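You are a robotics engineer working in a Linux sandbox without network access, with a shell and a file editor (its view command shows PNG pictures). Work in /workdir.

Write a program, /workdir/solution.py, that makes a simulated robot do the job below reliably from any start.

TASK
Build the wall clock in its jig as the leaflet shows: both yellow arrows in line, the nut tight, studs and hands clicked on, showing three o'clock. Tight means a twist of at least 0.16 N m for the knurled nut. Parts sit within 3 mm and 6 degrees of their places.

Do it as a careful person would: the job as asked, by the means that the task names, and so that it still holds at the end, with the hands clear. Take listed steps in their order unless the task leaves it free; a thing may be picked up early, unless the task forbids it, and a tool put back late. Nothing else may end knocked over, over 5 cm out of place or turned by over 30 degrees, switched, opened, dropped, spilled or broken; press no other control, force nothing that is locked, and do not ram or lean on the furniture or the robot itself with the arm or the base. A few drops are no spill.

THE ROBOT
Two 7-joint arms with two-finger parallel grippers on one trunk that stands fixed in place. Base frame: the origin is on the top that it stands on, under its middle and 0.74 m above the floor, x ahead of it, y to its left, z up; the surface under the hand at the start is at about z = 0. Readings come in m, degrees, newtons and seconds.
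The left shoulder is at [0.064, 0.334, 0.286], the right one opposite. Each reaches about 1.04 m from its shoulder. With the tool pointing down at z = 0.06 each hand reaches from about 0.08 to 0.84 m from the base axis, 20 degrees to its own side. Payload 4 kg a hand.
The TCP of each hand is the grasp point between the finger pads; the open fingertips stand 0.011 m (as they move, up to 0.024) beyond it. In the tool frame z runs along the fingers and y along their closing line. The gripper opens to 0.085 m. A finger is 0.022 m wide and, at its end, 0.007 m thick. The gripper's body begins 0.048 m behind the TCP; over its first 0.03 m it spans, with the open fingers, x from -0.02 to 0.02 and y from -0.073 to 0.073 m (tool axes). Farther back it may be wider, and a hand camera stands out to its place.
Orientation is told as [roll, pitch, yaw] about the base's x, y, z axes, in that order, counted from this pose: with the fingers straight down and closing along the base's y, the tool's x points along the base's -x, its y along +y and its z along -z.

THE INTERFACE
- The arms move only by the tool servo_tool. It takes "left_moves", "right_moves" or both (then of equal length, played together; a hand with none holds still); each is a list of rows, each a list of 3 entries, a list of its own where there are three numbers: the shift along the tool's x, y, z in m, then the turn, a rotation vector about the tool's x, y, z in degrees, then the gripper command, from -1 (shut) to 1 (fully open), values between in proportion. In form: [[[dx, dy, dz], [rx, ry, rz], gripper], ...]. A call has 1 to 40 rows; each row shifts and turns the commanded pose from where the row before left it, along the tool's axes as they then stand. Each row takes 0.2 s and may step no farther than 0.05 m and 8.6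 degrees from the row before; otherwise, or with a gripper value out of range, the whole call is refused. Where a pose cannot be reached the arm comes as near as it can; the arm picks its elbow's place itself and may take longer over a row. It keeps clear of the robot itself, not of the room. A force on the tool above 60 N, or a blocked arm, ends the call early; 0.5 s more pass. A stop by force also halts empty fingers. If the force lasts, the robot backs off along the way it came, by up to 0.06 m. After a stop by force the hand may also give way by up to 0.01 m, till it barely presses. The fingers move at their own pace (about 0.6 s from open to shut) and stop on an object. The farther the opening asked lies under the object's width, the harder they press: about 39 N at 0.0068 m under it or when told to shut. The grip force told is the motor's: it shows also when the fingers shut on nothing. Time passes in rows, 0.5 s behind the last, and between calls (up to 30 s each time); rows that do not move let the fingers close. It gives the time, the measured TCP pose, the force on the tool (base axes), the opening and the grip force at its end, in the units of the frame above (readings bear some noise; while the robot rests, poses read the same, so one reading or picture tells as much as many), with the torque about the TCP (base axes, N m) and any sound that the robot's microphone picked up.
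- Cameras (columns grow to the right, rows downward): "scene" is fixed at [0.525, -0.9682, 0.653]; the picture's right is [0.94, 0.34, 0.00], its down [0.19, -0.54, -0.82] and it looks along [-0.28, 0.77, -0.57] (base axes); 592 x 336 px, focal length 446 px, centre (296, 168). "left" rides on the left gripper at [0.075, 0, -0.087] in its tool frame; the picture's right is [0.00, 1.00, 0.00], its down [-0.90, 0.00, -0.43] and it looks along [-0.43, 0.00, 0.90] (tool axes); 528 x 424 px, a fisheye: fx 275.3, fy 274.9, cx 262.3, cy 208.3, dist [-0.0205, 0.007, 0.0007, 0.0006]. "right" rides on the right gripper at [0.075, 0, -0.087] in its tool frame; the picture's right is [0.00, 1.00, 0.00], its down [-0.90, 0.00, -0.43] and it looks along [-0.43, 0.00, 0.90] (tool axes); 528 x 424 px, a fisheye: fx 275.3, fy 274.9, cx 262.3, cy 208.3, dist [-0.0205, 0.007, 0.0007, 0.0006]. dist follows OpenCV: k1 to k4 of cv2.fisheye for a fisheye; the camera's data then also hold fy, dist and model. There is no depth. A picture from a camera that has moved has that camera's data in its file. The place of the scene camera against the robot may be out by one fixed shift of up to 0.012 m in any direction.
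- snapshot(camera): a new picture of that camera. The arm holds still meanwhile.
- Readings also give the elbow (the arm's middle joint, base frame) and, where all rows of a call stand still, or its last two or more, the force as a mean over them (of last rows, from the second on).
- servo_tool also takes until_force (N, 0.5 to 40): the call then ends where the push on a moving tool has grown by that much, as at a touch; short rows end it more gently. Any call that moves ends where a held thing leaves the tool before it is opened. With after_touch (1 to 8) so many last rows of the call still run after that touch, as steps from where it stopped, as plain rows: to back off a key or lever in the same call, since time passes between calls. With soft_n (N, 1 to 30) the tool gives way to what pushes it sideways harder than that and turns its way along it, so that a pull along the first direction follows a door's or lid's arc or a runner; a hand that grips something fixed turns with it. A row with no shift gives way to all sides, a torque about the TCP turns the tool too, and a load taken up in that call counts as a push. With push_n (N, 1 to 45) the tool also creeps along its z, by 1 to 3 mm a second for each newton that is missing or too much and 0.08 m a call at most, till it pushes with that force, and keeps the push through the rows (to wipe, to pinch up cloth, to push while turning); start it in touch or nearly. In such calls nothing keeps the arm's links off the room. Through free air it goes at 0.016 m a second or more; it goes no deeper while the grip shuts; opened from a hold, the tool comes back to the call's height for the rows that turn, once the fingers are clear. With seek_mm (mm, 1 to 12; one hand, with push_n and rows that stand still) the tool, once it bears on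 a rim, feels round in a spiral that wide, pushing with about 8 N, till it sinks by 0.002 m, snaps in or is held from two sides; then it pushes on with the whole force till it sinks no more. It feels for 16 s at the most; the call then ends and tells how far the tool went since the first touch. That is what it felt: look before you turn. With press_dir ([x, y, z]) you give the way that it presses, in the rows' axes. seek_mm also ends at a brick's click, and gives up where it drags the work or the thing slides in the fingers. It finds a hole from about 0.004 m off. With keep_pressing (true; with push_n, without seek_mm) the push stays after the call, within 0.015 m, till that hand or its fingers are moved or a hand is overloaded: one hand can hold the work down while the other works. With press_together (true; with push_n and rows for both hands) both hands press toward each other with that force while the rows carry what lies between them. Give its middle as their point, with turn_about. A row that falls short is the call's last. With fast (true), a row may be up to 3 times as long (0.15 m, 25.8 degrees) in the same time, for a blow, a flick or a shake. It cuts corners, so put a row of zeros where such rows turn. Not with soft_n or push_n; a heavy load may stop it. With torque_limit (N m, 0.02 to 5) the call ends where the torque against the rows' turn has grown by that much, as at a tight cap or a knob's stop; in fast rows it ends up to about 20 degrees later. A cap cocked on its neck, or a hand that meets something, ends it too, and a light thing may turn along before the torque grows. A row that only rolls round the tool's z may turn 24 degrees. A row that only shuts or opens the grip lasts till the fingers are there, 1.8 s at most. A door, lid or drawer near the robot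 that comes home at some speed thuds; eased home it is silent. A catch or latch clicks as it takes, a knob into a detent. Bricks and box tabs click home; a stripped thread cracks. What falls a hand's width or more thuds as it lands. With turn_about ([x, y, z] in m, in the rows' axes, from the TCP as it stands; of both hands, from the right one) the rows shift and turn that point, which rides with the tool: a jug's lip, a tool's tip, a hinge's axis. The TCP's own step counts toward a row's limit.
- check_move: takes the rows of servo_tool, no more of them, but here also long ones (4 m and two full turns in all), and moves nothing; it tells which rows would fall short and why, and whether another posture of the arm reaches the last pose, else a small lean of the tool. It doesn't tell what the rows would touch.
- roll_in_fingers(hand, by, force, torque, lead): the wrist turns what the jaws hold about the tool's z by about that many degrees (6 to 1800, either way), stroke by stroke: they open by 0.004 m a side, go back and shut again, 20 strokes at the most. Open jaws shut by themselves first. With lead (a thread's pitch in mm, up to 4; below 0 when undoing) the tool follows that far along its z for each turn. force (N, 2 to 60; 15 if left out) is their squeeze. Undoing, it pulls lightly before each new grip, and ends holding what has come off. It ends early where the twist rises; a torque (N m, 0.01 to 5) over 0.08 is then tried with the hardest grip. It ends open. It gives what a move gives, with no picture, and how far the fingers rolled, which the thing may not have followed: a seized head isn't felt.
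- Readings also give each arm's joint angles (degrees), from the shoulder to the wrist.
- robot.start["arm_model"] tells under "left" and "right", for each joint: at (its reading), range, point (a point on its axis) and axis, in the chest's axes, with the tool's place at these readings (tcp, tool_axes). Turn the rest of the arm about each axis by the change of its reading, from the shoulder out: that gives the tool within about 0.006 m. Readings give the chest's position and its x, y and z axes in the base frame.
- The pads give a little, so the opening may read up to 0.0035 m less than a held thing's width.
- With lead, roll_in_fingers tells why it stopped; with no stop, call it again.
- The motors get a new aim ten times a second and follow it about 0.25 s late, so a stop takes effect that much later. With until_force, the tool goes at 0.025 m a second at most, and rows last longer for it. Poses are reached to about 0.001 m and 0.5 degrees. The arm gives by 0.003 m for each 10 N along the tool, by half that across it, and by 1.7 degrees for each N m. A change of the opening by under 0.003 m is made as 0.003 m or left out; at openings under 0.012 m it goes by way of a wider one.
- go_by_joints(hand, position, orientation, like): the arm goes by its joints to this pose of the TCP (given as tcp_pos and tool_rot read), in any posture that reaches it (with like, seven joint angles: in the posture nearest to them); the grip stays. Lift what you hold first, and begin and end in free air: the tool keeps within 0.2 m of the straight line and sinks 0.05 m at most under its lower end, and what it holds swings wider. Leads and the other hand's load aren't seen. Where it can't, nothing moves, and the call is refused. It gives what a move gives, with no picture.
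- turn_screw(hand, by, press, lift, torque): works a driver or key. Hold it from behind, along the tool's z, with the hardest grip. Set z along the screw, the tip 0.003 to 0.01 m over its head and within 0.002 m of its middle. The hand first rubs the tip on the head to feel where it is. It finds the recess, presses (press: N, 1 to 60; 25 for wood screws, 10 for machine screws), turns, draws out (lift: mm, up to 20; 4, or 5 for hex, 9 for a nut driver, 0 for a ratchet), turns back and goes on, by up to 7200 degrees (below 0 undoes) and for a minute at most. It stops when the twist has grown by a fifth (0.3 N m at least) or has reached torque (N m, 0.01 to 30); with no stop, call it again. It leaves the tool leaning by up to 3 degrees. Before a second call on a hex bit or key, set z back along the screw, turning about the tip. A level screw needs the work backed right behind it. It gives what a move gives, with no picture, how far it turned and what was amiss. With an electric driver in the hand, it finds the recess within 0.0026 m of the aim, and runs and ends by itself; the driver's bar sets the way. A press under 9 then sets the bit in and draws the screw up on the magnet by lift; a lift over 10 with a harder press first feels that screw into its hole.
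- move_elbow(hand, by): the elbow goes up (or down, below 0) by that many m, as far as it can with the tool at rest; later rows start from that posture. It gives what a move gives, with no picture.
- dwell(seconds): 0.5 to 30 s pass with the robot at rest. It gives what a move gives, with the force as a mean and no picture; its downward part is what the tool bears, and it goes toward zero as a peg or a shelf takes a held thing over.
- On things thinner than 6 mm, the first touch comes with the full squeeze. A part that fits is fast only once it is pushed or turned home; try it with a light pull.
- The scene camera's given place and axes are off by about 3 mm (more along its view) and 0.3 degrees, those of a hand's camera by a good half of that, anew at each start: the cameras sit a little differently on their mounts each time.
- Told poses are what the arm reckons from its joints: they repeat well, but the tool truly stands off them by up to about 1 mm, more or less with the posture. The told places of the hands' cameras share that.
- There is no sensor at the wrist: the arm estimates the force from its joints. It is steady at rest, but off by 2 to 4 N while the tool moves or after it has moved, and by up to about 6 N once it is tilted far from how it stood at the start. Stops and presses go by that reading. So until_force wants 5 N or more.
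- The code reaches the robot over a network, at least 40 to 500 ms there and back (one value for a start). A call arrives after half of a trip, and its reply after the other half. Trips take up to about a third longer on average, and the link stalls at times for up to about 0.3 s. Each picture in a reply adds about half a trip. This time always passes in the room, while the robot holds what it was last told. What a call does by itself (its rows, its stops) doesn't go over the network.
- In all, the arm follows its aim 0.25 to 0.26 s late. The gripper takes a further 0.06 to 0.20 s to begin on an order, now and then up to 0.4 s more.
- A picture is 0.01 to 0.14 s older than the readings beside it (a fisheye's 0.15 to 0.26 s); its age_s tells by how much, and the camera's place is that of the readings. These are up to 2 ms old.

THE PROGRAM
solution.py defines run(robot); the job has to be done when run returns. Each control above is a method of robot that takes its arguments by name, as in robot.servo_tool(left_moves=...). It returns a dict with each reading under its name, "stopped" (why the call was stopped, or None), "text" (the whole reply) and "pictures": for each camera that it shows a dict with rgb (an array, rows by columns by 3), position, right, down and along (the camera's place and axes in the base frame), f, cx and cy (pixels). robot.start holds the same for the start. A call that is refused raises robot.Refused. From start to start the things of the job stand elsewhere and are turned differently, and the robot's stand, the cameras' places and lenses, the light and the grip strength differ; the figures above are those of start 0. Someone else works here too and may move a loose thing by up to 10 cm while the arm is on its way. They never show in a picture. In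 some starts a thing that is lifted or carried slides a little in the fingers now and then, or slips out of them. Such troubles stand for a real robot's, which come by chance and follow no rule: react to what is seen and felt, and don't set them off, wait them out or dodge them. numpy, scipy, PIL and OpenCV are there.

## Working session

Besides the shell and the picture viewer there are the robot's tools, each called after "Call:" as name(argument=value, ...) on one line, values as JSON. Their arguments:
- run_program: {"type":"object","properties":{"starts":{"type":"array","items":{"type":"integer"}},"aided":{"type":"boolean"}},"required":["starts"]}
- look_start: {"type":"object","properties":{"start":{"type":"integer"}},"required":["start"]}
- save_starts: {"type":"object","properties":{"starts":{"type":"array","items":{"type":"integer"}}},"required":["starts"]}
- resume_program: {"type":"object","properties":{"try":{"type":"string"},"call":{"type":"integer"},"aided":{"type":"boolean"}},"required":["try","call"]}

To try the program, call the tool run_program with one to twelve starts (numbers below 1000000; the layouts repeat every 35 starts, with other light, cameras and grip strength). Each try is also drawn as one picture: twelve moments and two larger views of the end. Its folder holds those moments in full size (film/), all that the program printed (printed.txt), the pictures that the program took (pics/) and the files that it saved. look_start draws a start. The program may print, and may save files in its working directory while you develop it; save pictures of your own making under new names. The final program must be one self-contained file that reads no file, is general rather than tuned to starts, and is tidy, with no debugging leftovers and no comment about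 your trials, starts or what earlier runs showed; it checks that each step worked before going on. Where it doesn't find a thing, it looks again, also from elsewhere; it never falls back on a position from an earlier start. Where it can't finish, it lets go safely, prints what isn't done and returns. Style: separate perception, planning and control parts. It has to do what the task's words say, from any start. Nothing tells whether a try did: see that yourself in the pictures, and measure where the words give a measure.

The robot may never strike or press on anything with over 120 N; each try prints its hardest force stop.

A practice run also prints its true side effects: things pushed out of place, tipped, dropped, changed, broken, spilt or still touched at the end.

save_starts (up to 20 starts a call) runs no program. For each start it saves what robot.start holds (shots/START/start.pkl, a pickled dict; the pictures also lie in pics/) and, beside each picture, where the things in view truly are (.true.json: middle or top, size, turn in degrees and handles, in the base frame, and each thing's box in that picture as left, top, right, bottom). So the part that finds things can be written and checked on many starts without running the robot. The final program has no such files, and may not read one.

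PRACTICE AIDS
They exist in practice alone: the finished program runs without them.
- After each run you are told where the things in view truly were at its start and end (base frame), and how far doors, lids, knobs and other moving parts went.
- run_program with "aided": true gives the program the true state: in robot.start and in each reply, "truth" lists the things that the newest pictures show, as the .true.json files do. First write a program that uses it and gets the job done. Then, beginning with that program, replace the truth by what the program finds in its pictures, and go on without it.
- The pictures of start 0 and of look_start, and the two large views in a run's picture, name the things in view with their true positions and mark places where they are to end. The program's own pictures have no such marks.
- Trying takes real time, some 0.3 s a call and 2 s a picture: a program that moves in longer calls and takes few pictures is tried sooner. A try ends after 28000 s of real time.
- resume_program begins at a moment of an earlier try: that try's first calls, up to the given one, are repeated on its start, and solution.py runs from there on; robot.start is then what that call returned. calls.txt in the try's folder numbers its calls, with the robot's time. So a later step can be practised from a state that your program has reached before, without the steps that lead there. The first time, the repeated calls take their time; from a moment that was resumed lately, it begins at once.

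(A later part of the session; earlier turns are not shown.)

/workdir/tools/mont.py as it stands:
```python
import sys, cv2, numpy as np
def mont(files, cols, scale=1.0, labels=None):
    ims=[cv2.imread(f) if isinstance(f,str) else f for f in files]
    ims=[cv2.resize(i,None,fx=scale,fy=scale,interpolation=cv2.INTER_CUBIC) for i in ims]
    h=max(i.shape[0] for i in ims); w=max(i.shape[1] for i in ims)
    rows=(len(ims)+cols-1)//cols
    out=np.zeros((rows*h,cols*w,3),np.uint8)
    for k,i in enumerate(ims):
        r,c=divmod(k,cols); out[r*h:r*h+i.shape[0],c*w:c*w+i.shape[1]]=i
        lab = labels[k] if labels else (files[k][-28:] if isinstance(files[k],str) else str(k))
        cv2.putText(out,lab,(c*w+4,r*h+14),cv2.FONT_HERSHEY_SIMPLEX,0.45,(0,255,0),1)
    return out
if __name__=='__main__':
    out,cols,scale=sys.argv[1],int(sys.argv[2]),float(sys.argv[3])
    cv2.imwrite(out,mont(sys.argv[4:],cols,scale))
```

```bash
cd /workdir; cat src/70_control.py src/80_crew.py src/90_job.py
```

```text
# ======================================================================================
# Control
# ======================================================================================

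class Setback(Exception):
    """A step didn't work out and may be tried again; weight is how many tries that counts for."""

    weight = 1


class NotFound(Setback):
    """A part wasn't seen in a search of the whole bench."""

    weight = 6


class NoWay(Setback):
    """No free route was found; nothing has moved."""


class Refusal(Setback):
    """The robot refused a call; nothing has moved."""


class Rig:
    """The link to the robot, with its newest readings."""

    def __init__(self, robot):
        self.robot, self.readings = robot, dict(robot.start)

    def call(self, control, **arguments):
        try:
            reply = getattr(self.robot, control)(**arguments)
        except self.robot.Refused as refusal:
            raise Refusal(f"{control} was refused: {refusal}") from None
        self.readings.update(reply)
        return reply


class Arm:
    """One arm with its gripper and camera. Its aim is the commanded pose, to which rows are added."""

    MAX_ROWS = 40
    TOUCH = 6.0

    def __init__(self, rig, hand):
        self.rig, self.hand = rig, hand
        self.chain = Chain(rig.readings, hand)
        self.grip = FULL_OPENING
        self.load = None
        picture = View(rig.readings["pictures"][hand])
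        self.mount = self.pose.inverse() @ picture.camera
        self.aim = self.pose

    def _reading(self, name):
        return np.array(self.rig.readings[f"{self.hand}_{name}"], float)

    @property
    def pose(self):
        angles = Rotation.from_euler("xyz", self._reading("tool_rot"), degrees=True)
        return Pose(self._reading("tcp_pos"), angles.as_matrix() @ DOWN)

    @property
    def joints(self):
        return self._reading("joint angles")

    @property
    def opening(self):
        return float(self._reading("width"))

    @property
    def is_laden(self):
        return self._reading("gripper_force") > 3.0 and self.opening > 1 * MM

    def holds(self, width):
        """Whether the fingers press on something of about this width."""
        return self.is_laden and abs(self.opening - width) < 4 * MM

    def look(self):
        """A picture, taken once the arm has come to rest."""
        self.rig.call("dwell", seconds=0.5)
        picture = self.rig.call("snapshot", camera=self.hand)["pictures"][self.hand]
        return View(picture, self.pose @ self.mount, self.pose, self.opening)

    def still(self, count=1):
        return [[[0.0] * 3, [0.0] * 3, float(np.clip(2 * self.grip / FULL_OPENING - 1, -1, 1))]] * count

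    def rows(self, start, goal, count):
        """Rows for a straight move in so many equal steps."""
        swing = turn_vector(start.R.T @ goal.R) / count
        return [[(start.toward(goal, i / count).R.T @ (goal.p - start.p) / count).tolist(), swing.tolist(),
                 self.still()[0][2]] for i in range(count)]

    def note_aim(self, aim=None):
        """Notes the commanded pose after a move, drawn toward the measured one; that stands in if it's unknown."""
        known = aim is not None and aim.gap(self.pose)[0] < 2.5 * MM and aim.gap(self.pose)[1] < 1.5
        self.aim = aim.toward(self.pose, 0.25) if known else self.pose

    def play(self, rows, **options):
        """Sends rows; tells why the arm was stopped, if it was."""
        for first in range(0, len(rows), self.MAX_ROWS):
            moves = {f"{self.hand}_moves": rows[first:first + self.MAX_ROWS]}
            stopped = self.rig.call("servo_tool", **moves, **options)["stopped"]
            if stopped:
                return stopped
        return None

    def move(self, goals, step, **options):
        """Moves straight through poses; tells why the arm was stopped, if it was."""
        rows, start, here = [], self.aim, self.aim
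        for goal in goals:
            distance, angle = here.gap(goal)
            if distance > 0.05 * MM or angle > 0.05:
                rows += self.still(1 if rows else 0) + self.rows(here, goal, int(max(distance / step, angle / 8.0)) + 1)
                start, here = here, goal
        stopped = self.play(rows, **options)
        way = here.p - start.p
        self.note_aim(start.toward(here, (self.pose.p - start.p) @ way / (way @ way + 1e-12)) if stopped else here)
        if options and not stopped:
            self.aim = here
        return stopped

    def glide(self, *goals, step=0.035):
        """Moves straight through free air."""
        stopped = self.move(goals, step)
        if stopped or self.pose.gap(goals[-1])[0] > 5 * MM:
            raise Setback(f"the {self.hand} arm didn't get through: {stopped or 'out of reach'}")

    def feel(self, goal, force=TOUCH, step=0.003):
        """Moves slowly toward a goal; tells whether the tool met something on the way."""
        return self.move([goal], step, until_force=force) is not None

    def seek(self, force, radius):
        """Pushes down and feels round for a hole."""
        self.play(self.still(2), push_n=force, seek_mm=radius, press_dir=(self.pose.R.T @ -Z).tolist())
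        self.note_aim()

    def roll(self, angle, torque, lead):
        """Turns what is between the fingers; tells whether the twist rose to the torque."""
        reply = self.rig.call("roll_in_fingers", hand=self.hand, by=angle, force=15, torque=torque, lead=lead)
        self.grip = self.opening
        self.note_aim()
        return "twist" in (reply["stopped"] or "")

    def swing(self, joints, halvings=2):
        """Goes to a posture by the joints, in shorter legs if the robot refuses a long one."""
        goal = self.chain.forward(joints)[0]
        angles = Rotation.from_matrix(goal.R @ DOWN).as_euler("xyz", degrees=True)
        try:
            stopped = self.rig.call("go_by_joints", hand=self.hand, position=goal.p.tolist(),
                                    orientation=angles.tolist(), like=joints.tolist())["stopped"]
        except Refusal:
            if not halvings:
                raise
            self.swing((self.joints + joints) / 2, halvings - 1)
            return self.swing(joints, halvings - 1)
        self.note_aim(goal)
        if stopped:
            raise Setback(f"the {self.hand} arm didn't get through: {stopped}")

    def follow(self, legs):
        """Goes along a route of poses and postures."""
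        for straight, group in itertools.groupby(legs, lambda leg: isinstance(leg, Pose)):
            if not straight:
                for joints in group:
                    self.swing(joints)
                continue
            goals = list(group)
            if any(self.pose.gap(goal)[0] > 2.5 * MM or self.pose.gap(goal)[1] > 1.5 for goal in goals):
                self.glide(*goals)

    def set_grip(self, opening):
        self.grip = opening
        self.play(self.still())


# ======================================================================================
# Control: two arms in one scene
# ======================================================================================

class Crew:
    """Both arms: one works while the other is parked."""

    def __init__(self, rig, scene):
        self.rig, self.scene = rig, scene
        self.left, self.right = Arm(rig, "left"), Arm(rig, "right")
        self.active = min((self.left, self.right), key=lambda arm: abs(arm.pose.p[1]))
        self.parked = set()

    def other(self, arm):
        return self.left if arm is self.right else self.right

    def arms(self):
        return [self.active, self.other(self.active)]

    def mover(self, arm, other_joints=None, but=None):
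        """An arm among all obstacles, the other arm included."""
        other = self.other(arm)
        other_joints = other.joints if other_joints is None else other_joints
        probes = hand_probes(arm.opening, 0.3)
        if arm.load is not None:
            probes = np.vstack([probes, arm.load.pose.apply(arm.load.kind.shape.vertices())])
        return Mover(arm.chain, self.scene.bodies(but) + other.chain.bodies(other_joints), probes)

    def parking(self, arm):
        """A posture high up that takes an arm out of the other's way."""
        if arm in self.parked or self.scene.jig is None:
            return arm.joints
        mover = Mover(arm.chain, self.scene.room, hand_probes(FULL_OPENING, 10))
        postures = [arm.chain.tucked(base, arm.joints[6]) for base in (0, 20, 40)]
        return next(filter(mover.fits, postures), postures[-1])

    def planner(self, arm, **options):
        """An arm as it can move once the other is parked."""
        return self.mover(arm, self.parking(self.other(arm)), **options)

    def _travel(self, arm, posture, onward=(), exact=False):
        legs = self.mover(arm).route(arm.joints, posture, onward, exact)
        if legs is None:
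            raise NoWay(f"there is no free way for the {arm.hand} arm")
        self.parked.discard(arm)
        arm.follow(legs)

    def park(self, arm):
        if arm not in self.parked and self.scene.jig is not None:
            self._travel(arm, self.parking(arm), exact=True)
            self.parked.add(arm)

    def go(self, arm, posture, onward=(), alone=True):
        """Takes an arm to a posture's pose, ready to go on through further poses."""
        if alone:
            self.park(self.other(arm))
        self.active = arm
        self._travel(arm, posture, onward)

    def toll(self, arm):
        """What it costs to change over to an arm."""
        return 0.0 if arm is self.active else 0.6

    def effort(self, arm, posture):
        return arm.chain.effort(arm.joints, posture) + self.toll(arm)

    def easiest(self, moves, arms=None, clearance=0.008, enough=5):
        """Of the first moves (lists of poses) that an arm can make: the easiest, as arm, posture and move."""
        options = []
        for arm in arms or self.arms():
            mover = self.planner(arm)
            free = (move for move in moves(arm) if mover.hand_passes(move, clearance))
            posed = ((mover.posture_for(move[0], move[1:]), move) for move in free)
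            possible = ((self.effort(arm, posture), arm, posture, move) for posture, move in posed
                        if posture is not None)
            options += itertools.islice(possible, enough)
            if options and min(option[0] for option in options) < 0.9:
                break
        if not options:
            raise Setback("no arm gets there")
        return min(options, key=lambda option: option[0])[1:]

    def look_at(self, target, distances, baseline=0.0, arms=None, spin=0.0):
        """One picture of a place, or two from points a baseline apart."""
        screens = self.scene.screens()

        def in_sight(tool):
            eye = tool.apply(MOUNT.p)
            return not any(shape.hides(pose.local(eye), pose.local([target + Z * 0.004]))[0]
                           for shape, pose in screens if shape.distance(pose.local(target + Z * 0.004)) > 0)

        def moves(arm):
            for lean, distance, swing in itertools.product((0, 20, -15, 35), distances, (0, 45, -45, 90, -90, 135,
                                                                                         -135, 180)):
                tool = viewpoint(target, distance, tool_down(arm.pose.yaw + spin + swing, lean))
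                stops = [tool.shifted(side * tool.R[:, 1] * baseline / 2) for side in ((-1, 1) if baseline else (0,))]
                if all(stop.p[0] > REARMOST and in_sight(stop) for stop in stops):
                    yield sorted(stops, key=lambda stop: np.linalg.norm(stop.p - arm.pose.p))

        arm, posture, stops = self.easiest(moves, arms, clearance=0.012)
        self.go(arm, posture, stops[1:])
        views = [self.look(arm)]
        for stop in stops[1:]:
            arm.glide(stop)
            views.append(self.look(arm))
        return views

    def look(self, arm):
        """A picture from where an arm stands, in which both arms count as screens."""
        view = arm.look()
        view.screens += [link for each in self.arms() for link in each.chain.bodies(each.joints, 50)[:2]]
        return view

    def calibrate(self, arm):
        """Finds where the camera truly sits on the hand by turning it over the jig."""
        over = Pose(self.scene.jig.p + Z * 0.135, tool_down(heading(self.scene.jig.p - arm.chain.shoulder)))
        mover = self.planner(arm)
        spins = np.array([110.0, 0.0, -110.0]) * (1 if arm.joints[6] > 0 else -1)
        for posture in arm.chain.postures(over):
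            postures = [np.r_[posture[:6], spin] for spin in spins]
            if all(map(mover.fits, postures)):
                break
        else:
            raise Setback(f"the {arm.hand} hand doesn't fit over the jig")
        self.park(self.other(arm))
        self.active = arm
        self._travel(arm, postures[0], exact=True)
        views = [arm.look()]
        for posture in postures[1:]:
            arm.swing(posture)
            views.append(arm.look())
        arm.mount, jig = fit_mount(views, JIG, self.scene.jig)
        return jig


# ======================================================================================
# The job
# ======================================================================================

class Job:
    """The leaflet's steps, each one tried until it has been seen or felt to work."""

    MOST_MOVES = 16

    def __init__(self, robot):
        self.scene = Scene()
        self.crew = Crew(Rig(robot), self.scene)
        self.finder, self.handler = Finder(self.crew), Handler(self.crew)
        self.planner = self.handler.planner
        self.todo = leaflet_steps(self.scene)

    def _persist(self, move, *arguments):
        """Repeats a move until it tells that its step is done, getting clear after each setback."""
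        moves, troubled = 0, False
        while moves < self.MOST_MOVES:
            try:
                if troubled:
                    self.handler.recover()
                    troubled = False
                if move(*arguments):
                    return
                moves += 1
            except Setback as setback:
                print(f"Setback: {setback}.")
                moves, troubled = moves + setback.weight, True
        raise Setback("too many tries")

    def _set_aside(self, parts):
        """Moves one of some parts to a freer spot, if possible one that gets nearer to upright by that."""
        errands = [(part, rest) for part in parts for rest in ways_to_rest(self.scene, part)]
        transfer = self.planner.transfer(sorted(errands, key=lambda errand: errand[1].tilt is None))
        if transfer is None:
            return any(map(self.handler.shove, parts))
        self.handler.carry_out(transfer)
        return True

    def _clear_jig(self):
        """Takes one stray part from where the disc would cover it; tells whether none is left."""
        self.finder.refresh()
        return not self._set_aside([part for part in self.scene.loose if part.kind not in (MOVEMENT_KIND, DISC_KIND)
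                                    and apart(part.middle, self.scene.jig.p) < JIG_SHADOW])

    def _install(self, seat):
        """Makes one move toward filling a seat; tells whether it is filled."""
        parts = self.finder.parts(seat.kind)
        if seat.kind is DISC_KIND:
            DiscCarrier(self.crew).carry(parts[0], seat)
            return True
        for part in filter(seat.bears, parts):
            self.handler.finish(seat, part)
            return True
        errands = [(part, seat) for part in parts]
        transfer = seat.kind is NUT_KIND and self.planner.transfer(errands, [self.crew.right])
        transfer = transfer or self.planner.transfer(errands)
        if transfer is not None:
            self.handler.carry_out(transfer)
            return True
        neighbours = [part for part in self.scene.loose
                      if part.kind is not DISC_KIND and 0 < apart(part.middle, parts[0].middle) < 0.07]
        if not self._set_aside(parts) and not self._set_aside(neighbours):
            parts[0].measured = False
            raise Setback(f"no hand gets at the {seat.kind.name}")
        return False

    def prepare(self):
        self._persist(self.finder.find_jig)
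        self._persist(self.finder.take_inventory)
        with contextlib.suppress(Setback):
            self._persist(self._clear_jig)

    def build(self):
        while self.todo:
            self._persist(self._install, self.todo[0])
            self.todo.pop(0)

    def withdraw(self):
        """Sets down what the hands hold and takes them clear of the work."""
        for step in (self.handler.recover, *(functools.partial(self.crew.park, arm) for arm in self.crew.arms())):
            try:
                step()
            except Setback as setback:
                print(f"Setback: {setback}.")


def run(robot):
    job = Job(robot)
    try:
        job.prepare()
        job.build()
    except Setback as setback:
        print(f"Giving up: {setback}.")
    job.withdraw()
    print("Not done: " + ", ".join(seat.name for seat in job.todo) if job.todo else "The clock is built.")
```

```bash
cd /workdir; cat src/60_kinematics.py
```

```text
# ======================================================================================
# Planning: kinematics, clearance and routes
# ======================================================================================

JOINT_MARGIN = 3.0
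SWING_TO_MAST, REARMOST = 112.0, -0.06
CRUISE_HEIGHTS = (0.15, 0.25, 0.36)
SIGHT = np.array([-np.sin(np.radians(13.0)), 0.0, np.cos(np.radians(13.0))])


def tool_down(camera_side, lean=0.0):
    """The tool's axes with the fingers down, leaning toward the side on which the camera rides."""
    return turn(Z, camera_side + 180.0) @ DOWN @ turn(Y, lean)


def viewpoint(target, distance, axes):
    """The tool's pose from which its camera sees a target clear of the fingers."""
    return Pose(target - axes @ (MOUNT.p + distance * SIGHT), axes)


class Chain:
    """The joints of one arm (degrees), from the shoulder to the wrist."""

    def __init__(self, start, hand):
        model = start["arm_model"][hand]
        chest = Pose(start["chest position"], orthonormal(np.array(start["chest axes"], float).T))
        self.limits = np.array(model["range"], float)
        self.limits[0, 1] = min(self.limits[0, 1], SWING_TO_MAST)
        self._anchor(chest @ Pose(model["tcp"], orthonormal(np.array(model["tool_axes"], float).T)),
                     chest.apply(model["point"]), unit(np.array(model["axis"], float) @ chest.R.T))
        self._anchor(*self.forward(-np.array(model["at"], float)))
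        self.shoulder = np.r_[self.points[0, :2], self.points[1, 2]]
        self.upper, self.lower = np.diff(self.points[1::2, 2])
        self.wrist_to_tool = self.tool.p[2] - self.points[5, 2]
        self.senses = np.sign(self.axes.sum(1))

    def _anchor(self, tool, points, axes):
        self.tool, self.points, self.axes = tool, points, axes
        self.spin = np.cross(np.eye(3)[None], axes[:, None])
        self.spin_twice = self.spin @ self.spin

    def forward(self, joints):
        """The tool's pose, a point on each joint's axis, and these axes."""
        angles = np.radians(joints)[:, None, None]
        steps = np.eye(3) + np.sin(angles) * self.spin + (1 - np.cos(angles)) * self.spin_twice
        rotation, shift = np.eye(3), np.zeros(3)
        points, axes = np.empty((7, 3)), np.empty((7, 3))
        for i, step in enumerate(steps):
            points[i], axes[i] = rotation @ self.points[i] + shift, rotation @ self.axes[i]
            rotation = rotation @ step
            shift = points[i] - rotation @ self.points[i]
        return Pose(shift, rotation) @ self.tool, points, axes

    def margin(self, joints):
        return float(np.minimum(joints - self.limits[:, 0], self.limits[:, 1] - joints).min())

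    def track(self, joints, goal, margin=JOINT_MARGIN):
        """The joints that reach a near goal with the least motion, as the arm does it; else None."""
        for _ in range(12):
            tool, points, axes = self.forward(joints)
            swing = goal.R @ tool.R.T
            error = np.r_[goal.p - tool.p, 0.15 * (swing - swing.T)[(2, 0, 1), (1, 2, 0)]]
            if np.linalg.norm(error) < 0.3 * MM:
                return joints if self.margin(joints) >= margin else None
            jacobian = np.vstack([np.cross(axes, tool.p - points).T, 0.3 * axes.T])
            step = np.degrees(jacobian.T @ np.linalg.solve(jacobian @ jacobian.T + 1e-5 * np.eye(6), error))
            joints = joints + step * min(1.0, 15.0 / np.abs(step).max())
        return None

    def follow(self, joints, goals):
        """The postures along straight tool moves through the goals; None if the arm can't follow."""
        trail, here = [], self.forward(joints)[0]
        margin = JOINT_MARGIN if self.margin(joints) >= JOINT_MARGIN else self.margin(joints) - 2.0
        for goal in goals:
            distance, angle = here.gap(goal)
            count = int(max(distance / 0.025, angle / 10.0)) + 1
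            for share in np.arange(1, count + 1) / count:
                before, joints = joints, self.track(joints, here.toward(goal, share), margin)
                if joints is None or np.abs(joints - before).max() > 25.0:
                    return None
                trail.append(joints)
            here = goal
        return trail

    def _rough_postures(self, goal, swivel):
        reach = goal.p - goal.axis * self.wrist_to_tool - self.shoulder
        cosine = (reach @ reach - self.upper ** 2 - self.lower ** 2) / (2 * self.upper * self.lower)
        if abs(cosine) >= 1.0:
            return
        elbow = np.degrees(np.arccos(cosine))
        folded = turn(Z, swivel) @ (self.upper * Z + self.lower * turn(Y, elbow) @ Z)
        ahead = reach[0] ** 2 + reach[1] ** 2 - folded[1] ** 2
        if ahead <= 0.0:
            return
        lean = np.degrees(np.arctan2(np.sqrt(ahead), reach[2]) - np.arctan2(folded[0], folded[2]))
        base = wrap(heading(reach) - heading([np.sqrt(ahead), folded[1]]))
        forearm = turn(Z, base) @ turn(Y, lean) @ turn(Z, swivel) @ turn(Y, elbow)
        wrist = forearm.T @ goal.R @ self.tool.R.T
        bend = angle_between(wrist[:, 2], Z)
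        for sense in (1.0, -1.0):
            roll = heading(sense * wrist[:, 2])
            spin = heading((turn(Y, -sense * bend) @ turn(Z, -roll) @ wrist)[:, 0])
            yield np.array([base, lean, swivel, elbow, roll, sense * bend, spin]) * self.senses

    def strain(self, joints):
        """How awkward a posture is: twisted limbs and joints near their stops."""
        room = np.minimum(joints - self.limits[:, 0], self.limits[:, 1] - joints)
        return float((joints[2] / 60) ** 2 + (joints[4] / 130) ** 2 + (np.maximum(0.0, 1 - room / 20) ** 2).sum() * 2)

    def effort(self, joints, posture):
        """What it costs to go from one posture into another."""
        return self.strain(posture) + float(np.abs(posture - joints).max()) / 150.0

    def postures(self, goal, swivels=(0, 25, -25, 50, -50, 75, -75)):
        """Postures that put the tool at the goal, the easiest first."""
        rough = [joints for swivel in swivels for joints in self._rough_postures(goal, swivel)
                 if self.margin(joints) > 0.0]
        for joints in sorted(rough, key=self.strain):
            exact = self.track(joints, goal)
            if exact is not None:
                yield exact

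    @staticmethod
    def tucked(base, spin):
        """A posture with the hand high and drawn in."""
        return np.array([base, -25.0, 0.0, 68.0, 0.0, 108.0, np.clip(spin, -160.0, 160.0)])

    def limbs(self, joints):
        """The tool's pose and points along the middle of the arm's links."""
        tool, points, _ = self.forward(joints)
        corners = np.array([points[1], points[3], points[5], tool.p - tool.axis * 0.19])
        shares = np.linspace(0.0, 1.0, 9)[1:, None, None]
        return tool, (corners[:-1] + (corners[1:] - corners[:-1]) * shares).reshape(-1, 3)

    def bodies(self, joints, radius=56):
        """The arm as an obstacle."""
        tool, points, _ = self.forward(joints)
        corners = [points[1], points[3], points[5], tool.p - tool.axis * 0.15]
        return [*(upright(pair, radius) for pair in zip(corners, corners[1:])), (hand_bulk(), tool)]


@functools.lru_cache(maxsize=None)
def hand_bulk():
    return Shape(finger_solids(FULL_OPENING, 42, 10) + palm_solids(FULL_OPENING, 15), spacing=500)


@functools.lru_cache(maxsize=None)
def _hand_probes(opening_mm, margin, closing):
    opening = opening_mm * MM
    fingers = [solid.skin(3 if solid.high > 0 else 8) for solid in finger_solids(opening, closing, margin)]
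    return np.vstack(fingers + [solid.skin(14) for solid in palm_solids(opening, margin + 3)])


def hand_probes(opening, margin, closing=0.0):
    """Points on the hand's surface (tool frame), grown by a margin, with the pads swept inward by closing (mm)."""
    return _hand_probes(round(opening / MM), margin, closing)


def touches(points, bodies, radius=0.0):
    """Whether any point comes within the radius of any body (shape, pose)."""
    middle = points.mean(0)
    spread = np.linalg.norm(points - middle, axis=1).max() + radius
    for shape, pose in bodies:
        centre = pose.local(middle)
        if (centre < shape.low - spread).any() or (centre > shape.high + spread).any():
            continue
        local = pose.local(points)
        near = local[((local > shape.low - radius) & (local < shape.high + radius)).all(1)]
        if len(near) and shape.distance(near).min() < radius:
            return True
    return False


class Mover:
    """An arm with its hand and load among obstacles."""

    LINK_RADIUS, LINK_MARGIN = 0.054, 0.008
    TRAVEL_MARGIN = 0.008
    STRIDE = np.array([3.0, 3.0, 4.0, 4.0, 8.0, 8.0, 10.0])

    def __init__(self, chain, bodies, probes):
        self.chain, self.bodies, self.probes = chain, bodies, probes
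        self.column = upright([chain.shoulder - Z * 0.09, chain.shoulder + Z * 0.06], 75)

    def hand_fits(self, tool, margin=0.0, probes=None):
        return not touches(tool.apply(self.probes if probes is None else probes), [*self.bodies, self.column], margin)

    def hand_passes(self, tools, margin, probes=None):
        """Whether the hand fits all along a straight move through some poses."""
        between = (first.toward(second, share) for first, second in zip(tools, tools[1:])
                   for share in np.linspace(0.0, 1.0, int(first.gap(second)[0] / 0.012) + 2)[1:-1])
        return all(self.hand_fits(tool, margin, probes) for tool in itertools.chain(tools, between))

    def links_fit(self, joints, margin=LINK_MARGIN):
        return not touches(self.chain.limbs(joints)[1], self.bodies, self.LINK_RADIUS + margin)

    def fits(self, joints):
        return self.links_fit(joints) and self.hand_fits(self.chain.forward(joints)[0], self.TRAVEL_MARGIN)

    def can_go_on(self, joints, onward, margin=LINK_MARGIN):
        trail = self.chain.follow(joints, onward)
        return trail is not None and all(self.links_fit(posture, margin) for posture in [joints, *trail])

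    def posture_for(self, goal, onward=()):
        """A free posture at the goal from which the tool can move on through further poses."""
        for joints in itertools.islice(self.chain.postures(goal), 6):
            if self.can_go_on(joints, onward):
                return joints
        return None

    def _sweep(self, joints, target):
        """The legs and postures of a move by joints, cut up so that the tool keeps near its line."""
        count = int(np.abs(target - joints).max() / 5.0) + 2
        trail = list(np.linspace(joints, target, count + 1))
        places = np.array([self.chain.forward(posture)[0].p for posture in trail])
        stray = np.linalg.norm(places - np.linspace(places[0], places[-1], len(places)), axis=1).max()
        if stray < 0.15 and places[:, 2].min() > min(places[0, 2], places[-1, 2]) - 0.035:
            return [target], trail[1:]
        (first_legs, first), (last_legs, last) = (self._sweep(*ends) for ends in (
            (joints, trail[count // 2]), (trail[count // 2], target)))
        return first_legs + last_legs, first + last

    def _trace(self, joints, stops):
        """Checks a way through poses (straight moves) and postures (moves by joints)."""
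        legs, trail = [], [joints]
        for stop in stops:
            if isinstance(stop, Pose):
                new_legs, part = [stop], self.chain.follow(trail[-1], [stop])
            else:
                new_legs, part = self._sweep(trail[-1], stop)
            if part is None:
                return None, None
            legs, trail = legs + new_legs, trail + part
        return legs, trail

    def _is_clear(self, joints, ends, extra=0.0):
        """Whether a posture on a route is clear of everything, with room to spare away from the route's ends."""
        tool = self.chain.forward(joints)[0]
        room = min(self.TRAVEL_MARGIN + extra, np.linalg.norm(ends - tool.p, axis=1).min() / 8)
        return self.links_fit(joints, extra) and self.hand_fits(tool, room)

    def _strides(self, joints, target, ends):
        """The postures on the direct way of the joints to a target, as far as it is clear."""
        steps = np.linspace(joints, target, int(np.abs((target - joints) / self.STRIDE).max()) + 2)[1:]
        return list(itertools.takewhile(lambda step: self._is_clear(step, ends, 0.002), steps))

    def _explore(self, start, goal, ends, chance):
        """Postures that link two others, found by growing a tree of clear moves from each; None if they don't meet."""
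        anchors = np.array([start, goal, *(self.chain.tucked(end[0], end[6]) for end in (start, goal))])
        low, high = (self.chain.limits + [JOINT_MARGIN, -JOINT_MARGIN]).T
        trees = [[[start]], [[goal]]]

        def grow(tree, target):
            path = min(tree, key=lambda path: np.linalg.norm((path[-1] - target) / self.STRIDE))
            steps = self._strides(path[-1], target, ends)
            tree += [path + [step] for step in steps[::-3]]
            return path + steps[-1:]

        def linked(first, second):
            return any(np.allclose(step, second) for step in self._strides(first, second, ends)[-1:])

        for round_ in range(200):
            target = chance.dirichlet([0.5] * 4) @ anchors + chance.normal(0, 30, 7)
            first = grow(trees[round_ % 2], np.clip(target, low, high))
            second = grow(trees[1 - round_ % 2], first[-1])
            if np.allclose(first[-1], second[-1]):
                path, kept = (first + second[-2::-1])[::-1 if round_ % 2 else 1], [0]
                while kept[-1] < len(path) - 1:
                    shortcuts = (i for i in range(len(path) - 1, kept[-1], -1) if linked(path[kept[-1]], path[i]))
                    kept.append(next(shortcuts, kept[-1] + 1))
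                return [path[i] for i in kept[1:]]
        return None

    def route(self, joints, posture, onward=(), exact=False):
        """Legs (poses for straight moves, postures for moves by joints) to a posture's pose, or None.

        Unless exact, the arm may arrive in another posture that serves as well.
        """
        here, goal = self.chain.forward(joints)[0], self.chain.forward(posture)[0]
        ends = np.array([here.p, goal.p])

        def above(pose, height):
            return pose.raised(max(0.0, height - pose.p[2]))

        def climbs(start, pose):
            trails = [self.chain.follow(start, [above(pose, height)]) for height in (0.0, *CRUISE_HEIGHTS)]
            return [(self.chain.forward(trail[-1])[0], trail[-1]) for trail in trails
                    if trail and all(self._is_clear(step, ends) for step in trail[1:])]

        def ways():
            for height in () if exact else (0.0, *CRUISE_HEIGHTS[:2]):
                yield [above(here, height), above(goal, height), goal]
            pairs = sorted(itertools.product(climbs(joints, here), climbs(posture, goal)),
                           key=lambda pair: pair[0][0].p[2] + pair[1][0].p[2])
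            tucked = [self.chain.tucked(end[0], end[6]) for end in (joints, posture)]
            for via, ((rise, _), (_, fall)) in itertools.product(([], tucked[1:], tucked[:1], tucked), pairs):
                yield [rise, *via, fall, goal]
            chance = np.random.default_rng(0)
            for (rise, risen), (_, fall) in pairs[:1] + pairs[-2:]:
                via = self._explore(risen, fall, ends, chance)
                if via:
                    yield [rise, *via, goal]

        for stops in ways():
            legs, trail = self._trace(joints, stops)
            if (trail and self.chain.strain(trail[-1]) < self.chain.strain(posture) + 0.5
                    and self.can_go_on(trail[-1], onward, 0.002) and all(self._is_clear(step, ends) for step in trail[2:])):
                return legs
        return None
```

```bash
cd /workdir; cat tools/ev.sh; cat exp/dev.py; for s in 108 110; do echo "== $s"; grep -a '^!!' runs/032_start$s/log.txt | cut -c1-130; done
```

```text
#!/bin/bash
# ev.sh run [from-line-pattern] [n] [width]: events without the raw calls
grep -v '^ ' /workdir/runs/$1/log.txt | sed -E 's/ cpu [0-9.]+$//; s/ +/ /g; s/\[ /[/g' | awk -v p="${2:-.}" '$0~p{on=1} on' | head -${3:-60} | cut -c1-${4:-190}
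_job_run = run
def things_true(rec):
    t = rec.last_truth or []
    return t.get('things', t) if isinstance(t, dict) else t
def jl(scene, p): return np.round(scene.jig.local(p) * 1000, 1)
def desc(scene, part): return f"{part.kind.name}@{jl(scene, part.pose.p)} tilt {part.pose.tilt:.0f} yaw {wrap((heading(part.pose.axis) if part.kind.spins else part.pose.yaw) - scene.jig.yaw):.1f} tr {part.trust:.2f}"
def state_of(job):
    sc = job.scene; P = lambda p: (p.p, p.R); names = {id(v): k for k, v in globals().items() if isinstance(v, (Shape, Kind))}
    return dict(jig=P(sc.jig), leaflet=P(sc.room[1][1]), fixtures=[(names[id(s)], P(p)) for s, p in sc.fixtures],
                loose=[(names[id(p.kind)], P(p.pose), p.trust, p.measured) for p in sc.loose], built=[(names[id(p.kind)], P(p.pose)) for p in sc.built],
                mounts=[P(a.mount) for a in (job.crew.left, job.crew.right)], todo=len(job.todo), active=job.crew.active.hand,
                parked=[a.hand for a in job.crew.parked], joints=[a.joints for a in (job.crew.left, job.crew.right)], call=job.crew.rig.robot.n)
def trace(cls, name, before=None, after=None):
    f = getattr(cls, name)
    def g(*a, **k):
        if before: say(before(*a, **k))
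        t = time.process_time(); r = f(*a, **k)
        if after: say(after(r, *a, **k), f'cpu {time.process_time() - t:.1f}')
        return r
    setattr(cls, name, g)
JOB = []
def _ckpt(job, seat):
    pickle.dump(state_of(job), open(f'state{job.crew.rig.robot.n:04d}.pkl', 'wb'))
    return f"== {seat.name} t={job.crew.rig.readings['time_s']:.0f} call {job.crew.rig.robot.n}"
trace(Job, '_install', _ckpt)
trace(Handler, 'carry_out', lambda s, t: f"> move {desc(s.scene, t.part)} -> {t.goal.name if isinstance(t.goal, Seat) else 'rest ' + str(t.goal.tilt)} {t.arm.hand} cost {t.cost:.1f} slant {t.grasp.slant:.0f} spare {t.grasp.spare * 1000:.1f} w {t.grasp.grip.width * 1000:.1f}")
trace(Handler, 'shove', lambda s, part: f"> shove {desc(s.scene, part)}", lambda r, s, part: f"> shoved {r}")
trace(Handler, 'finish', lambda s, seat, part: f"> finish {desc(s.scene, part)}")
trace(Scene, 'confirm', None, lambda r, s, part, v: f"> confirm {v.name} {r} {desc(s, part)}")
trace(Scene, 'refit_clock', None, lambda r, s, v, *a: f"> refit {v.name} {r} {desc(s, s.base)}")
trace(Scene, 'find_on_seat', None, lambda r, s, k, seat, v: f"> onseat {[x.name for x in v]} {k.name} score {r.score:.2f} off {np.round(seat.local(r.pose.p) * 1000, 1)} yaw {wrap(r.pose.yaw - seat.yaw):.1f}")
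trace(Scene, 'take_stock', None, lambda r, s, vs, place, rad, hints: f"> stock {[v.name for v in vs]} at {jl(s, place)}: {[f'{h.kind.name[:4]} {h.trust:.2f}' for h in hints]} " + '; '.join(desc(s, p) for p in s.loose if apart(p.middle, place) < rad + 0.02))
trace(Finder, '_search', lambda s, kind, place, spared: f"> search {kind.name} missing {s.scene.missing(kind)} spared {spared}")
trace(Finder, 'take_inventory', None, lambda r, s: '> inventory ' + ' '.join(f"{k.name}:{len(s.scene.lying(k))}" for k in SMALL_KINDS + [DISC_KIND]) + f" fixtures {len(s.scene.fixtures)}")
trace(DiscCarrier, '_see', None, lambda r, s, guess: f"> disc seen {jl(s.scene, r.p)} yaw {wrap(r.yaw - s.scene.jig.yaw):.1f} tilt {r.tilt:.1f} guess {jl(s.scene, guess.p)}")
_ml = measure_load
def measure_load(view, load):
    f = _ml(view, load); say(f"> load {view.name} {load.kind.name} score {f.score:.2f} shift {np.round((f.pose.p - load.pose.p) * 1000, 1)} turn {np.round(turn_vector(f.pose.R @ load.pose.R.T), 1)}"); return f
_init = Job.__init__
def _job_init(s, robot): _init(s, robot); JOB.append(s)
Job.__init__ = _job_init
SAID = collections.Counter()
class Abort(Exception): pass
def print(*a):
    say('!!', *a, f"(call {JOB[0].crew.rig.robot.n})"); key = a, len(JOB[0].todo); SAID[key] += 1
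    if SAID[key] >= (2 if 'in sight' in a[0] else 5): raise Abort('repeated')
_call = Rig.call
def call(s, control, **k):
    if s.readings['time_s'] > TIME_CAP and not SAID['cap']: SAID['cap'] = 1; raise Abort('time')
    return _call(s, control, **k)
Rig.call = call
TIME_CAP = 2900
def run(robot):
    rec = Rec(robot)
    try: _job_run(rec)
    except Abort as e: say('!! ABORT', e)
    except Exception: say('!! CRASH', traceback.format_exc())
    job = JOB[0]; say('!! END', job.crew.rig.readings['time_s'], 'cpu', time.process_time(), 'MB', __import__('resource').getrusage(0).ru_maxrss // 1024)
    try: job.crew.look_at(job.scene.jig.p + Z * 0.095, (0.2, 0.24))
    except Exception as e: say('no last look', e)
== 108
!! Setback: the disc doesn't sit right yet. (call 292)
!! Setback: the left arm didn't get through: out of reach. (call 472)
!! Setback: the right arm didn't get through: stopped in row 6 (right hand): the held thing left the tool; the commanded pose is n
!! Setback: the white stud isn't where it was. (call 591)
!! Setback: the right arm didn't get through: stopped (right hand): the held thing left the tool; the commanded pose is now the me
!! Setback: the white stud isn't where it was. (call 925)
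!! Setback: the white stud isn't where it was. (call 936)
!! Setback: the white stud isn't where it was. (call 1148)
!! Setback: the white stud isn't where it was. (call 1159)
!! ABORT time
!! END 2900.9 cpu 364.336348314 MB 182
== 110
!! Setback: the white stud isn't where it was. (call 168)
!! Setback: the right arm didn't get through: stopped in row 2 (right hand): the held thing left the tool; the commanded pose is n
!! Setback: the right arm didn't get through: stopped in row 6 (right hand): the held thing left the tool; the commanded pose is n
!! Setback: the white stud isn't where it was. (call 579)
!! Setback: the left arm didn't get through: out of reach. (call 587)
!! Setback: the left arm didn't get through: stopped in row 2 (left hand): the held thing left the tool; the commanded pose is now
!! Setback: the stud at 8 isn't felt down on its seat. (call 870)
!! Setback: the stud at 8 isn't felt down on its seat. (call 884)
!! Setback: the stud at 8 isn't felt down on its seat. (call 898)
!! Setback: the stud at 8 isn't felt down on its seat. (call 912)
!! Setback: the stud at 8 isn't felt down on its seat. (call 926)
!! ABORT repeated
!! END 1965.2 cpu 254.625741144 MB 176
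```

```bash
cd /workdir; cat src/82_search.py; sed -n 1,140p src/50_scene.py
```

```text
# ======================================================================================
# Control: looking about
# ======================================================================================

class Finder:
    """Takes the cameras to wherever the scene isn't known well enough."""

    OVERVIEWS = [(0.25, 0.0, 0.4), (0.3, 0.2, 0.4), (0.3, -0.2, 0.4), (0.4, 0.0, 0.42)]
    FROM_HIGH, FROM_NEAR = (0.34, 0.30, 0.38), (0.18, 0.21, 0.25)
    BENCH_RADIUS = 0.56
    JIG_NOOKS = [(75, 32), (20, 62), (-35, 62), (-62, 0), (-35, -62), (20, -62), (75, -32)]

    def __init__(self, crew):
        self.crew, self.scene = crew, crew.scene
        self.unseen_fixtures = [(RACK, 0.012, 0.75), (TRAY, 0.008, 0.55)]
        self.inspected, self.in_vain = [], collections.defaultdict(list)

    def find_jig(self):
        """Finds the jig and the leaflet from high up, and calibrates both cameras on the jig."""
        crew, scene = self.crew, self.scene
        for arm in crew.arms():
            if arm.pose.p[2] < 0.34:
                arm.glide(arm.pose.raised(0.36 - arm.pose.p[2]))
        for place in self.OVERVIEWS:
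            try:
                arm, posture, _ = crew.easiest(lambda _: [[Pose(place, tool_down(side))] for side in (180, 150, 210)])
                crew.go(arm, posture)
            except Setback:
                continue
            view = crew.look(arm)
            jig = find_fixture(view, JIG, POCKET_FLOOR * MM, TRUNK)
            leaflet = find_leaflet(view, jig.pose)
            if jig.score > 0.45 and leaflet.score > 0.6:
                scene.furnish(jig.pose, leaflet.pose)
                first, second = (crew.calibrate(arm) for arm in crew.arms())
                scene.furnish(first.toward(second, 0.5), leaflet.pose)
                return True
        raise NotFound("the jig and the leaflet aren't in sight")

    def take_inventory(self):
        """Finds the other fixtures and as many of the parts as show; the rest is searched for when its turn comes."""
        survey = Survey(self.scene, self.scene.jig.p, self.BENCH_RADIUS)
        while (self.unseen_fixtures or self.scene.missing(DISC_KIND)) and self._widen(survey):
            self._note_fixtures(survey.views[-1])
            self._note_disc(survey.views[-1])
        for kind in SMALL_KINDS:
            self._comb(kind, survey)
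        for nook in self.JIG_NOOKS:
            if any(map(self.scene.missing, SMALL_KINDS)):
                with contextlib.suppress(Setback):
                    self.inspect(self.scene.jig.apply(np.r_[nook, 12] * MM))
        return True

    def _widen(self, survey):
        """Adds a picture to a survey; tells whether there was anything left to see."""
        while (aim := survey.next_aim()) is not None:
            try:
                survey.views += self.crew.look_at(aim, self.FROM_HIGH, spin=survey.spin)
                return True
            except Setback:
                continue
        return False

    def _note_fixtures(self, view):
        for entry in list(self.unseen_fixtures):
            shape, level, least_score = entry
            fit = find_fixture(view, shape, level, self.scene.room[1:] + self.scene.supports())
            if fit.score > least_score:
                self.scene.fixtures.append((shape, fit.pose))
                self.unseen_fixtures.remove(entry)

    def _note_disc(self, view):
        if self.scene.missing(DISC_KIND):
            fit = find_disc(view, self.scene.room[1:])
            if fit.score > DISC_KIND.least_score:
                self._inspect_disc(fit.pose)

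    def _inspect_disc(self, rough):
        scene = self.scene
        scene.loose = [part for part in scene.loose if part.kind is not DISC_KIND]
        fit = measure_disc(self._close_pictures(rough.p + Z * DISC_THICKNESS * MM, 0.07), rough, scene.room[1:])
        if fit.score > DISC_KIND.least_score:
            scene.loose.append(Part(DISC_KIND, fit.pose))
            raised = fit.pose.p[2] > 0.03 and apart(fit.pose.p, scene.jig.p) > JIG_SHADOW
            if raised and all(shape is not PEDESTAL for shape, _ in scene.fixtures):
                scene.fixtures.append((PEDESTAL, Pose(fit.pose.p * [1.0, 1.0, 0.0])))

    def _close_pictures(self, place, farther=0.0):
        """Two pictures of a place, from another side if it has been looked at over and over."""
        visits = sum(apart(place, other) < 0.02 for other in self.inspected)
        self.inspected.append(place)
        distances, spin = np.add(self.FROM_NEAR, farther), 100.0 * max(0, visits - 1)
        try:
            return self.crew.look_at(place, distances, 0.12, spin=spin)
        except Setback:
            return self.crew.look_at(place, distances, 0.06, spin=spin)

    def inspect(self, place, hints=()):
        """Brings what is known round a place up to date."""
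        self.scene.take_stock(self._close_pictures(place), place, 0.05, hints)

    def _comb(self, kind, survey, spared=0):
        """Inspects a survey's likely spots until no more than so many parts of a kind are missing."""
        misses = 0
        while self.scene.missing(kind) > spared and misses < 6:
            sighting = survey.best_sighting(kind, self.in_vain[kind])
            if sighting.trust < 0.45 + 0.05 * misses and self._widen(survey):
                continue
            if sighting.trust < 0.17:
                return
            before = self.scene.missing(kind)
            survey.checked[kind].append(sighting.middle)
            with contextlib.suppress(Setback):
                self.inspect(sighting.middle, [sighting])
            if self.scene.missing(kind) >= before:
                misses += 1
                self.in_vain[kind].append(sighting.middle)

    def _search(self, kind, place, spared):
        """Looks for a part round a place, then on the whole bench, then once more from other sides."""
        bench = self.scene.jig.p, self.BENCH_RADIUS
        for area in ((place, 0.2), bench, (*bench, 120.0)):
            survey = Survey(self.scene, *area)
            if kind is DISC_KIND:
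                while self.scene.missing(kind) and self._widen(survey):
                    self._note_disc(survey.views[-1])
            else:
                self._comb(kind, survey, spared)

    def refresh(self):
        """Measures the parts that may have moved, and searches for those that have gone."""
        for part in [part for part in self.scene.loose if not part.measured]:
            if part not in self.scene.loose:
                continue
            before = self.scene.missing(part.kind)
            if part.kind is DISC_KIND:
                self._inspect_disc(part.pose)
            else:
                self.inspect(part.middle, [part])
                self.scene.loose = [other for other in self.scene.loose if other is not part]
            self._search(part.kind, part.middle, before)

    def parts(self, kind):
        """The loose parts of a kind, freshly measured where need be; there is at least one."""
        self.refresh()
        if not self.scene.lying(kind):
            self._search(kind, self.scene.jig.p, self.scene.wanted(kind) - 1)
        if not self.scene.lying(kind):
            raise NotFound(f"no {kind.name} is in sight")
        return self.scene.lying(kind)


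# ======================================================================================
# Perception: what is known of the scene
# ======================================================================================

SURE = 0.08


class Part:
    """A part with its pose. Trust is how well pictures bore it out; it sinks as tries on it fail."""

    def __init__(self, kind, pose, trust=1.0, measured=True):
        self.kind, self.pose, self.trust, self.measured = kind, pose, trust, measured

    @property
    def body(self):
        return self.kind.shape, self.pose

    @property
    def middle(self):
        return self.pose.apply(self.kind.middle)

    def covers(self, point, eye):
        """Whether the part lies on the line of sight through a point."""
        beyond = point + unit(point - eye) * 0.03
        return self.kind.shape.hides(self.pose.local(eye), self.pose.local([beyond]), 2.2 * MM)[0]


class Scene:
    """The fixtures, the parts that lie about, and the parts that are built in."""

    def __init__(self):
        self.jig = self.leaflet = None
        self.room = [(TABLE, Pose()), (UNSEEN, Pose()), *TRUNK]
        self.fixtures = []
        self.loose = []
        self.built = []

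    def furnish(self, jig, leaflet):
        self.jig, self.leaflet = jig, leaflet
        self.room = [(TABLE, Pose()), (LEAFLET_STAND, leaflet), (BACK_WALL, Pose(leaflet.p, jig.R)),
                     (SIDE_WALL, jig), *TRUNK]
        self.fixtures = [(JIG, jig)]

    def lying(self, kind):
        """The loose parts of a kind, the most trusted first."""
        return sorted((part for part in self.loose if part.kind is kind), key=lambda part: -part.trust)

    def wanted(self, kind):
        """How many parts of a kind are still to be built in."""
        return kind.count - sum(part.kind is kind for part in self.built)

    def missing(self, kind):
        """How many of the wanted parts of a kind haven't been found for sure."""
        return max(0, self.wanted(kind) - sum(part.trust > kind.least_score + SURE for part in self.lying(kind)))

    def supports(self):
        """What small parts may lie on or be hidden by."""
        return self.fixtures + [part.body for part in self.built + self.lying(DISC_KIND)]

    def screens(self):
        """What stands high enough to hide parts from above."""
        return self.room[1:] + [body for body in self.supports() if body[0] not in (TRAY, RACK)]

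    def bodies(self, but=None):
        return self.room + self.fixtures + [part.body for part in self.built + self.loose if part is not but]

    def ground(self, points):
        """The height of what lies under each point."""
        tops = [(shape.top_under(pose.local(points)), pose.p[2]) for shape, pose in self.supports()]
        return np.max([np.where(top > 0, top + level, 0.0) for top, level in tops], 0)

    def over_hole(self, point):
        """Whether a point lies over one of the disc's holes, whose rings look much like white studs."""
        holes = np.array(list(HOUR_SPOTS.values())) * MM
        return any(apart(pose.apply(holes), point).min() < 8 * MM for shape, pose in self.supports() if shape is DISC)

    def settled(self, kind, pose):
        """A measured pose, lowered or raised onto what the part nearly rests on."""
        feet = pose.apply(kind.feet)
        gap = (feet[:, 2] - self.ground(feet)).min()
        return pose.raised(-gap) if abs(gap) < 2.6 * MM else pose

    @property
    def base(self):
        """What the next parts are built onto: the movement, and later the disc."""
        return [part for part in self.built if part.kind in (MOVEMENT_KIND, DISC_KIND)][-1]

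    @property
    def shaft(self):
        return self.built[0].pose

    def refit_clock(self, view, screens=()):
        """Follows the clock, which has some play in its jig, in a picture; tells whether that showed it."""
        def refit(shape, part, guesses, play, twist):
            hiding = [*screens, *(other.body for other in self.built if other is not part)]
            return max((fit_outline(shape, guess, [view], (play, play, 0.1), (0.05, 0.05, twist), screens=hiding,
                                    reaches=(reach, 0.6 * reach, 3, 2, 1.5, 1.5)) for guess, reach in guesses),
                       key=lambda fit: fit.score)

        def follow(part, fit, parts):
            motion = Pose.level([*fit.pose.p[:2], part.pose.p[2]], fit.pose.yaw) @ part.pose.inverse()
            for each in parts:
                each.pose = motion @ each.pose

        movement, base = self.built[0], self.base
        if base is not movement:
            disc = refit(DISC, base, [(base.pose, 4), (base.pose, 12)], 3, 3)
            if disc.score < 0.35:
                return False
            follow(base, disc, self.built)
        guesses = [(movement.pose.shifted(offset), 4) for offset in [0 * X, *(2 * MM * COMPASS[::2])]]
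        shaft = refit(SHAFT, movement, guesses, 2, 0.05)
        seen = shaft.score > 0.42 and shaft.length > 15 and apart(shaft.pose.p, base.pose.p) < (
            4 * MM if base is movement else 2 * MM)
        if seen:
            follow(movement, shaft, [part for part in self.built if part.kind not in (DISC_KIND, *STUD_KINDS)])
        return seen or base is not movement

    def confirm(self, part, view):
        """Brings a loose part's pose up to date from one picture; tells whether it may still be there."""
        look, kind = CloseLook([view], self.supports()), part.kind
        points = part.pose.apply(kind.shape.points)
        if view.shows(points + unit(view.camera.p - points) * 4 * MM, self.supports()).mean() < 0.55:
            return True
        fit = max((look.judge(kind, fit_outline(
            kind.shape, part.pose, [view], (2, 2, 0.1), (0.1, 0.1, 8), reaches=(reach, 3, 2, 1.5, 1.5),
            screens=self.supports(), tint=finish.tint).pose, finish)
            for reach in (3, 7) for finish in (kind.finish, Finish(None, kind.finish.hue))), key=lambda fit: fit.score)
        part.measured = fit.score > 0.65 * kind.least_score
        if part.measured:
            part.pose = fit.pose
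        return part.measured

    def find_on_seat(self, kind, seat, views):
        """The best fit for a part that sits on its seat or stands straight above it."""
        look = CloseLook(views, self.supports())
        play = 2.5 if kind is MOVEMENT_KIND else 0.4
        return max((look.judge(kind, fit_outline(
```

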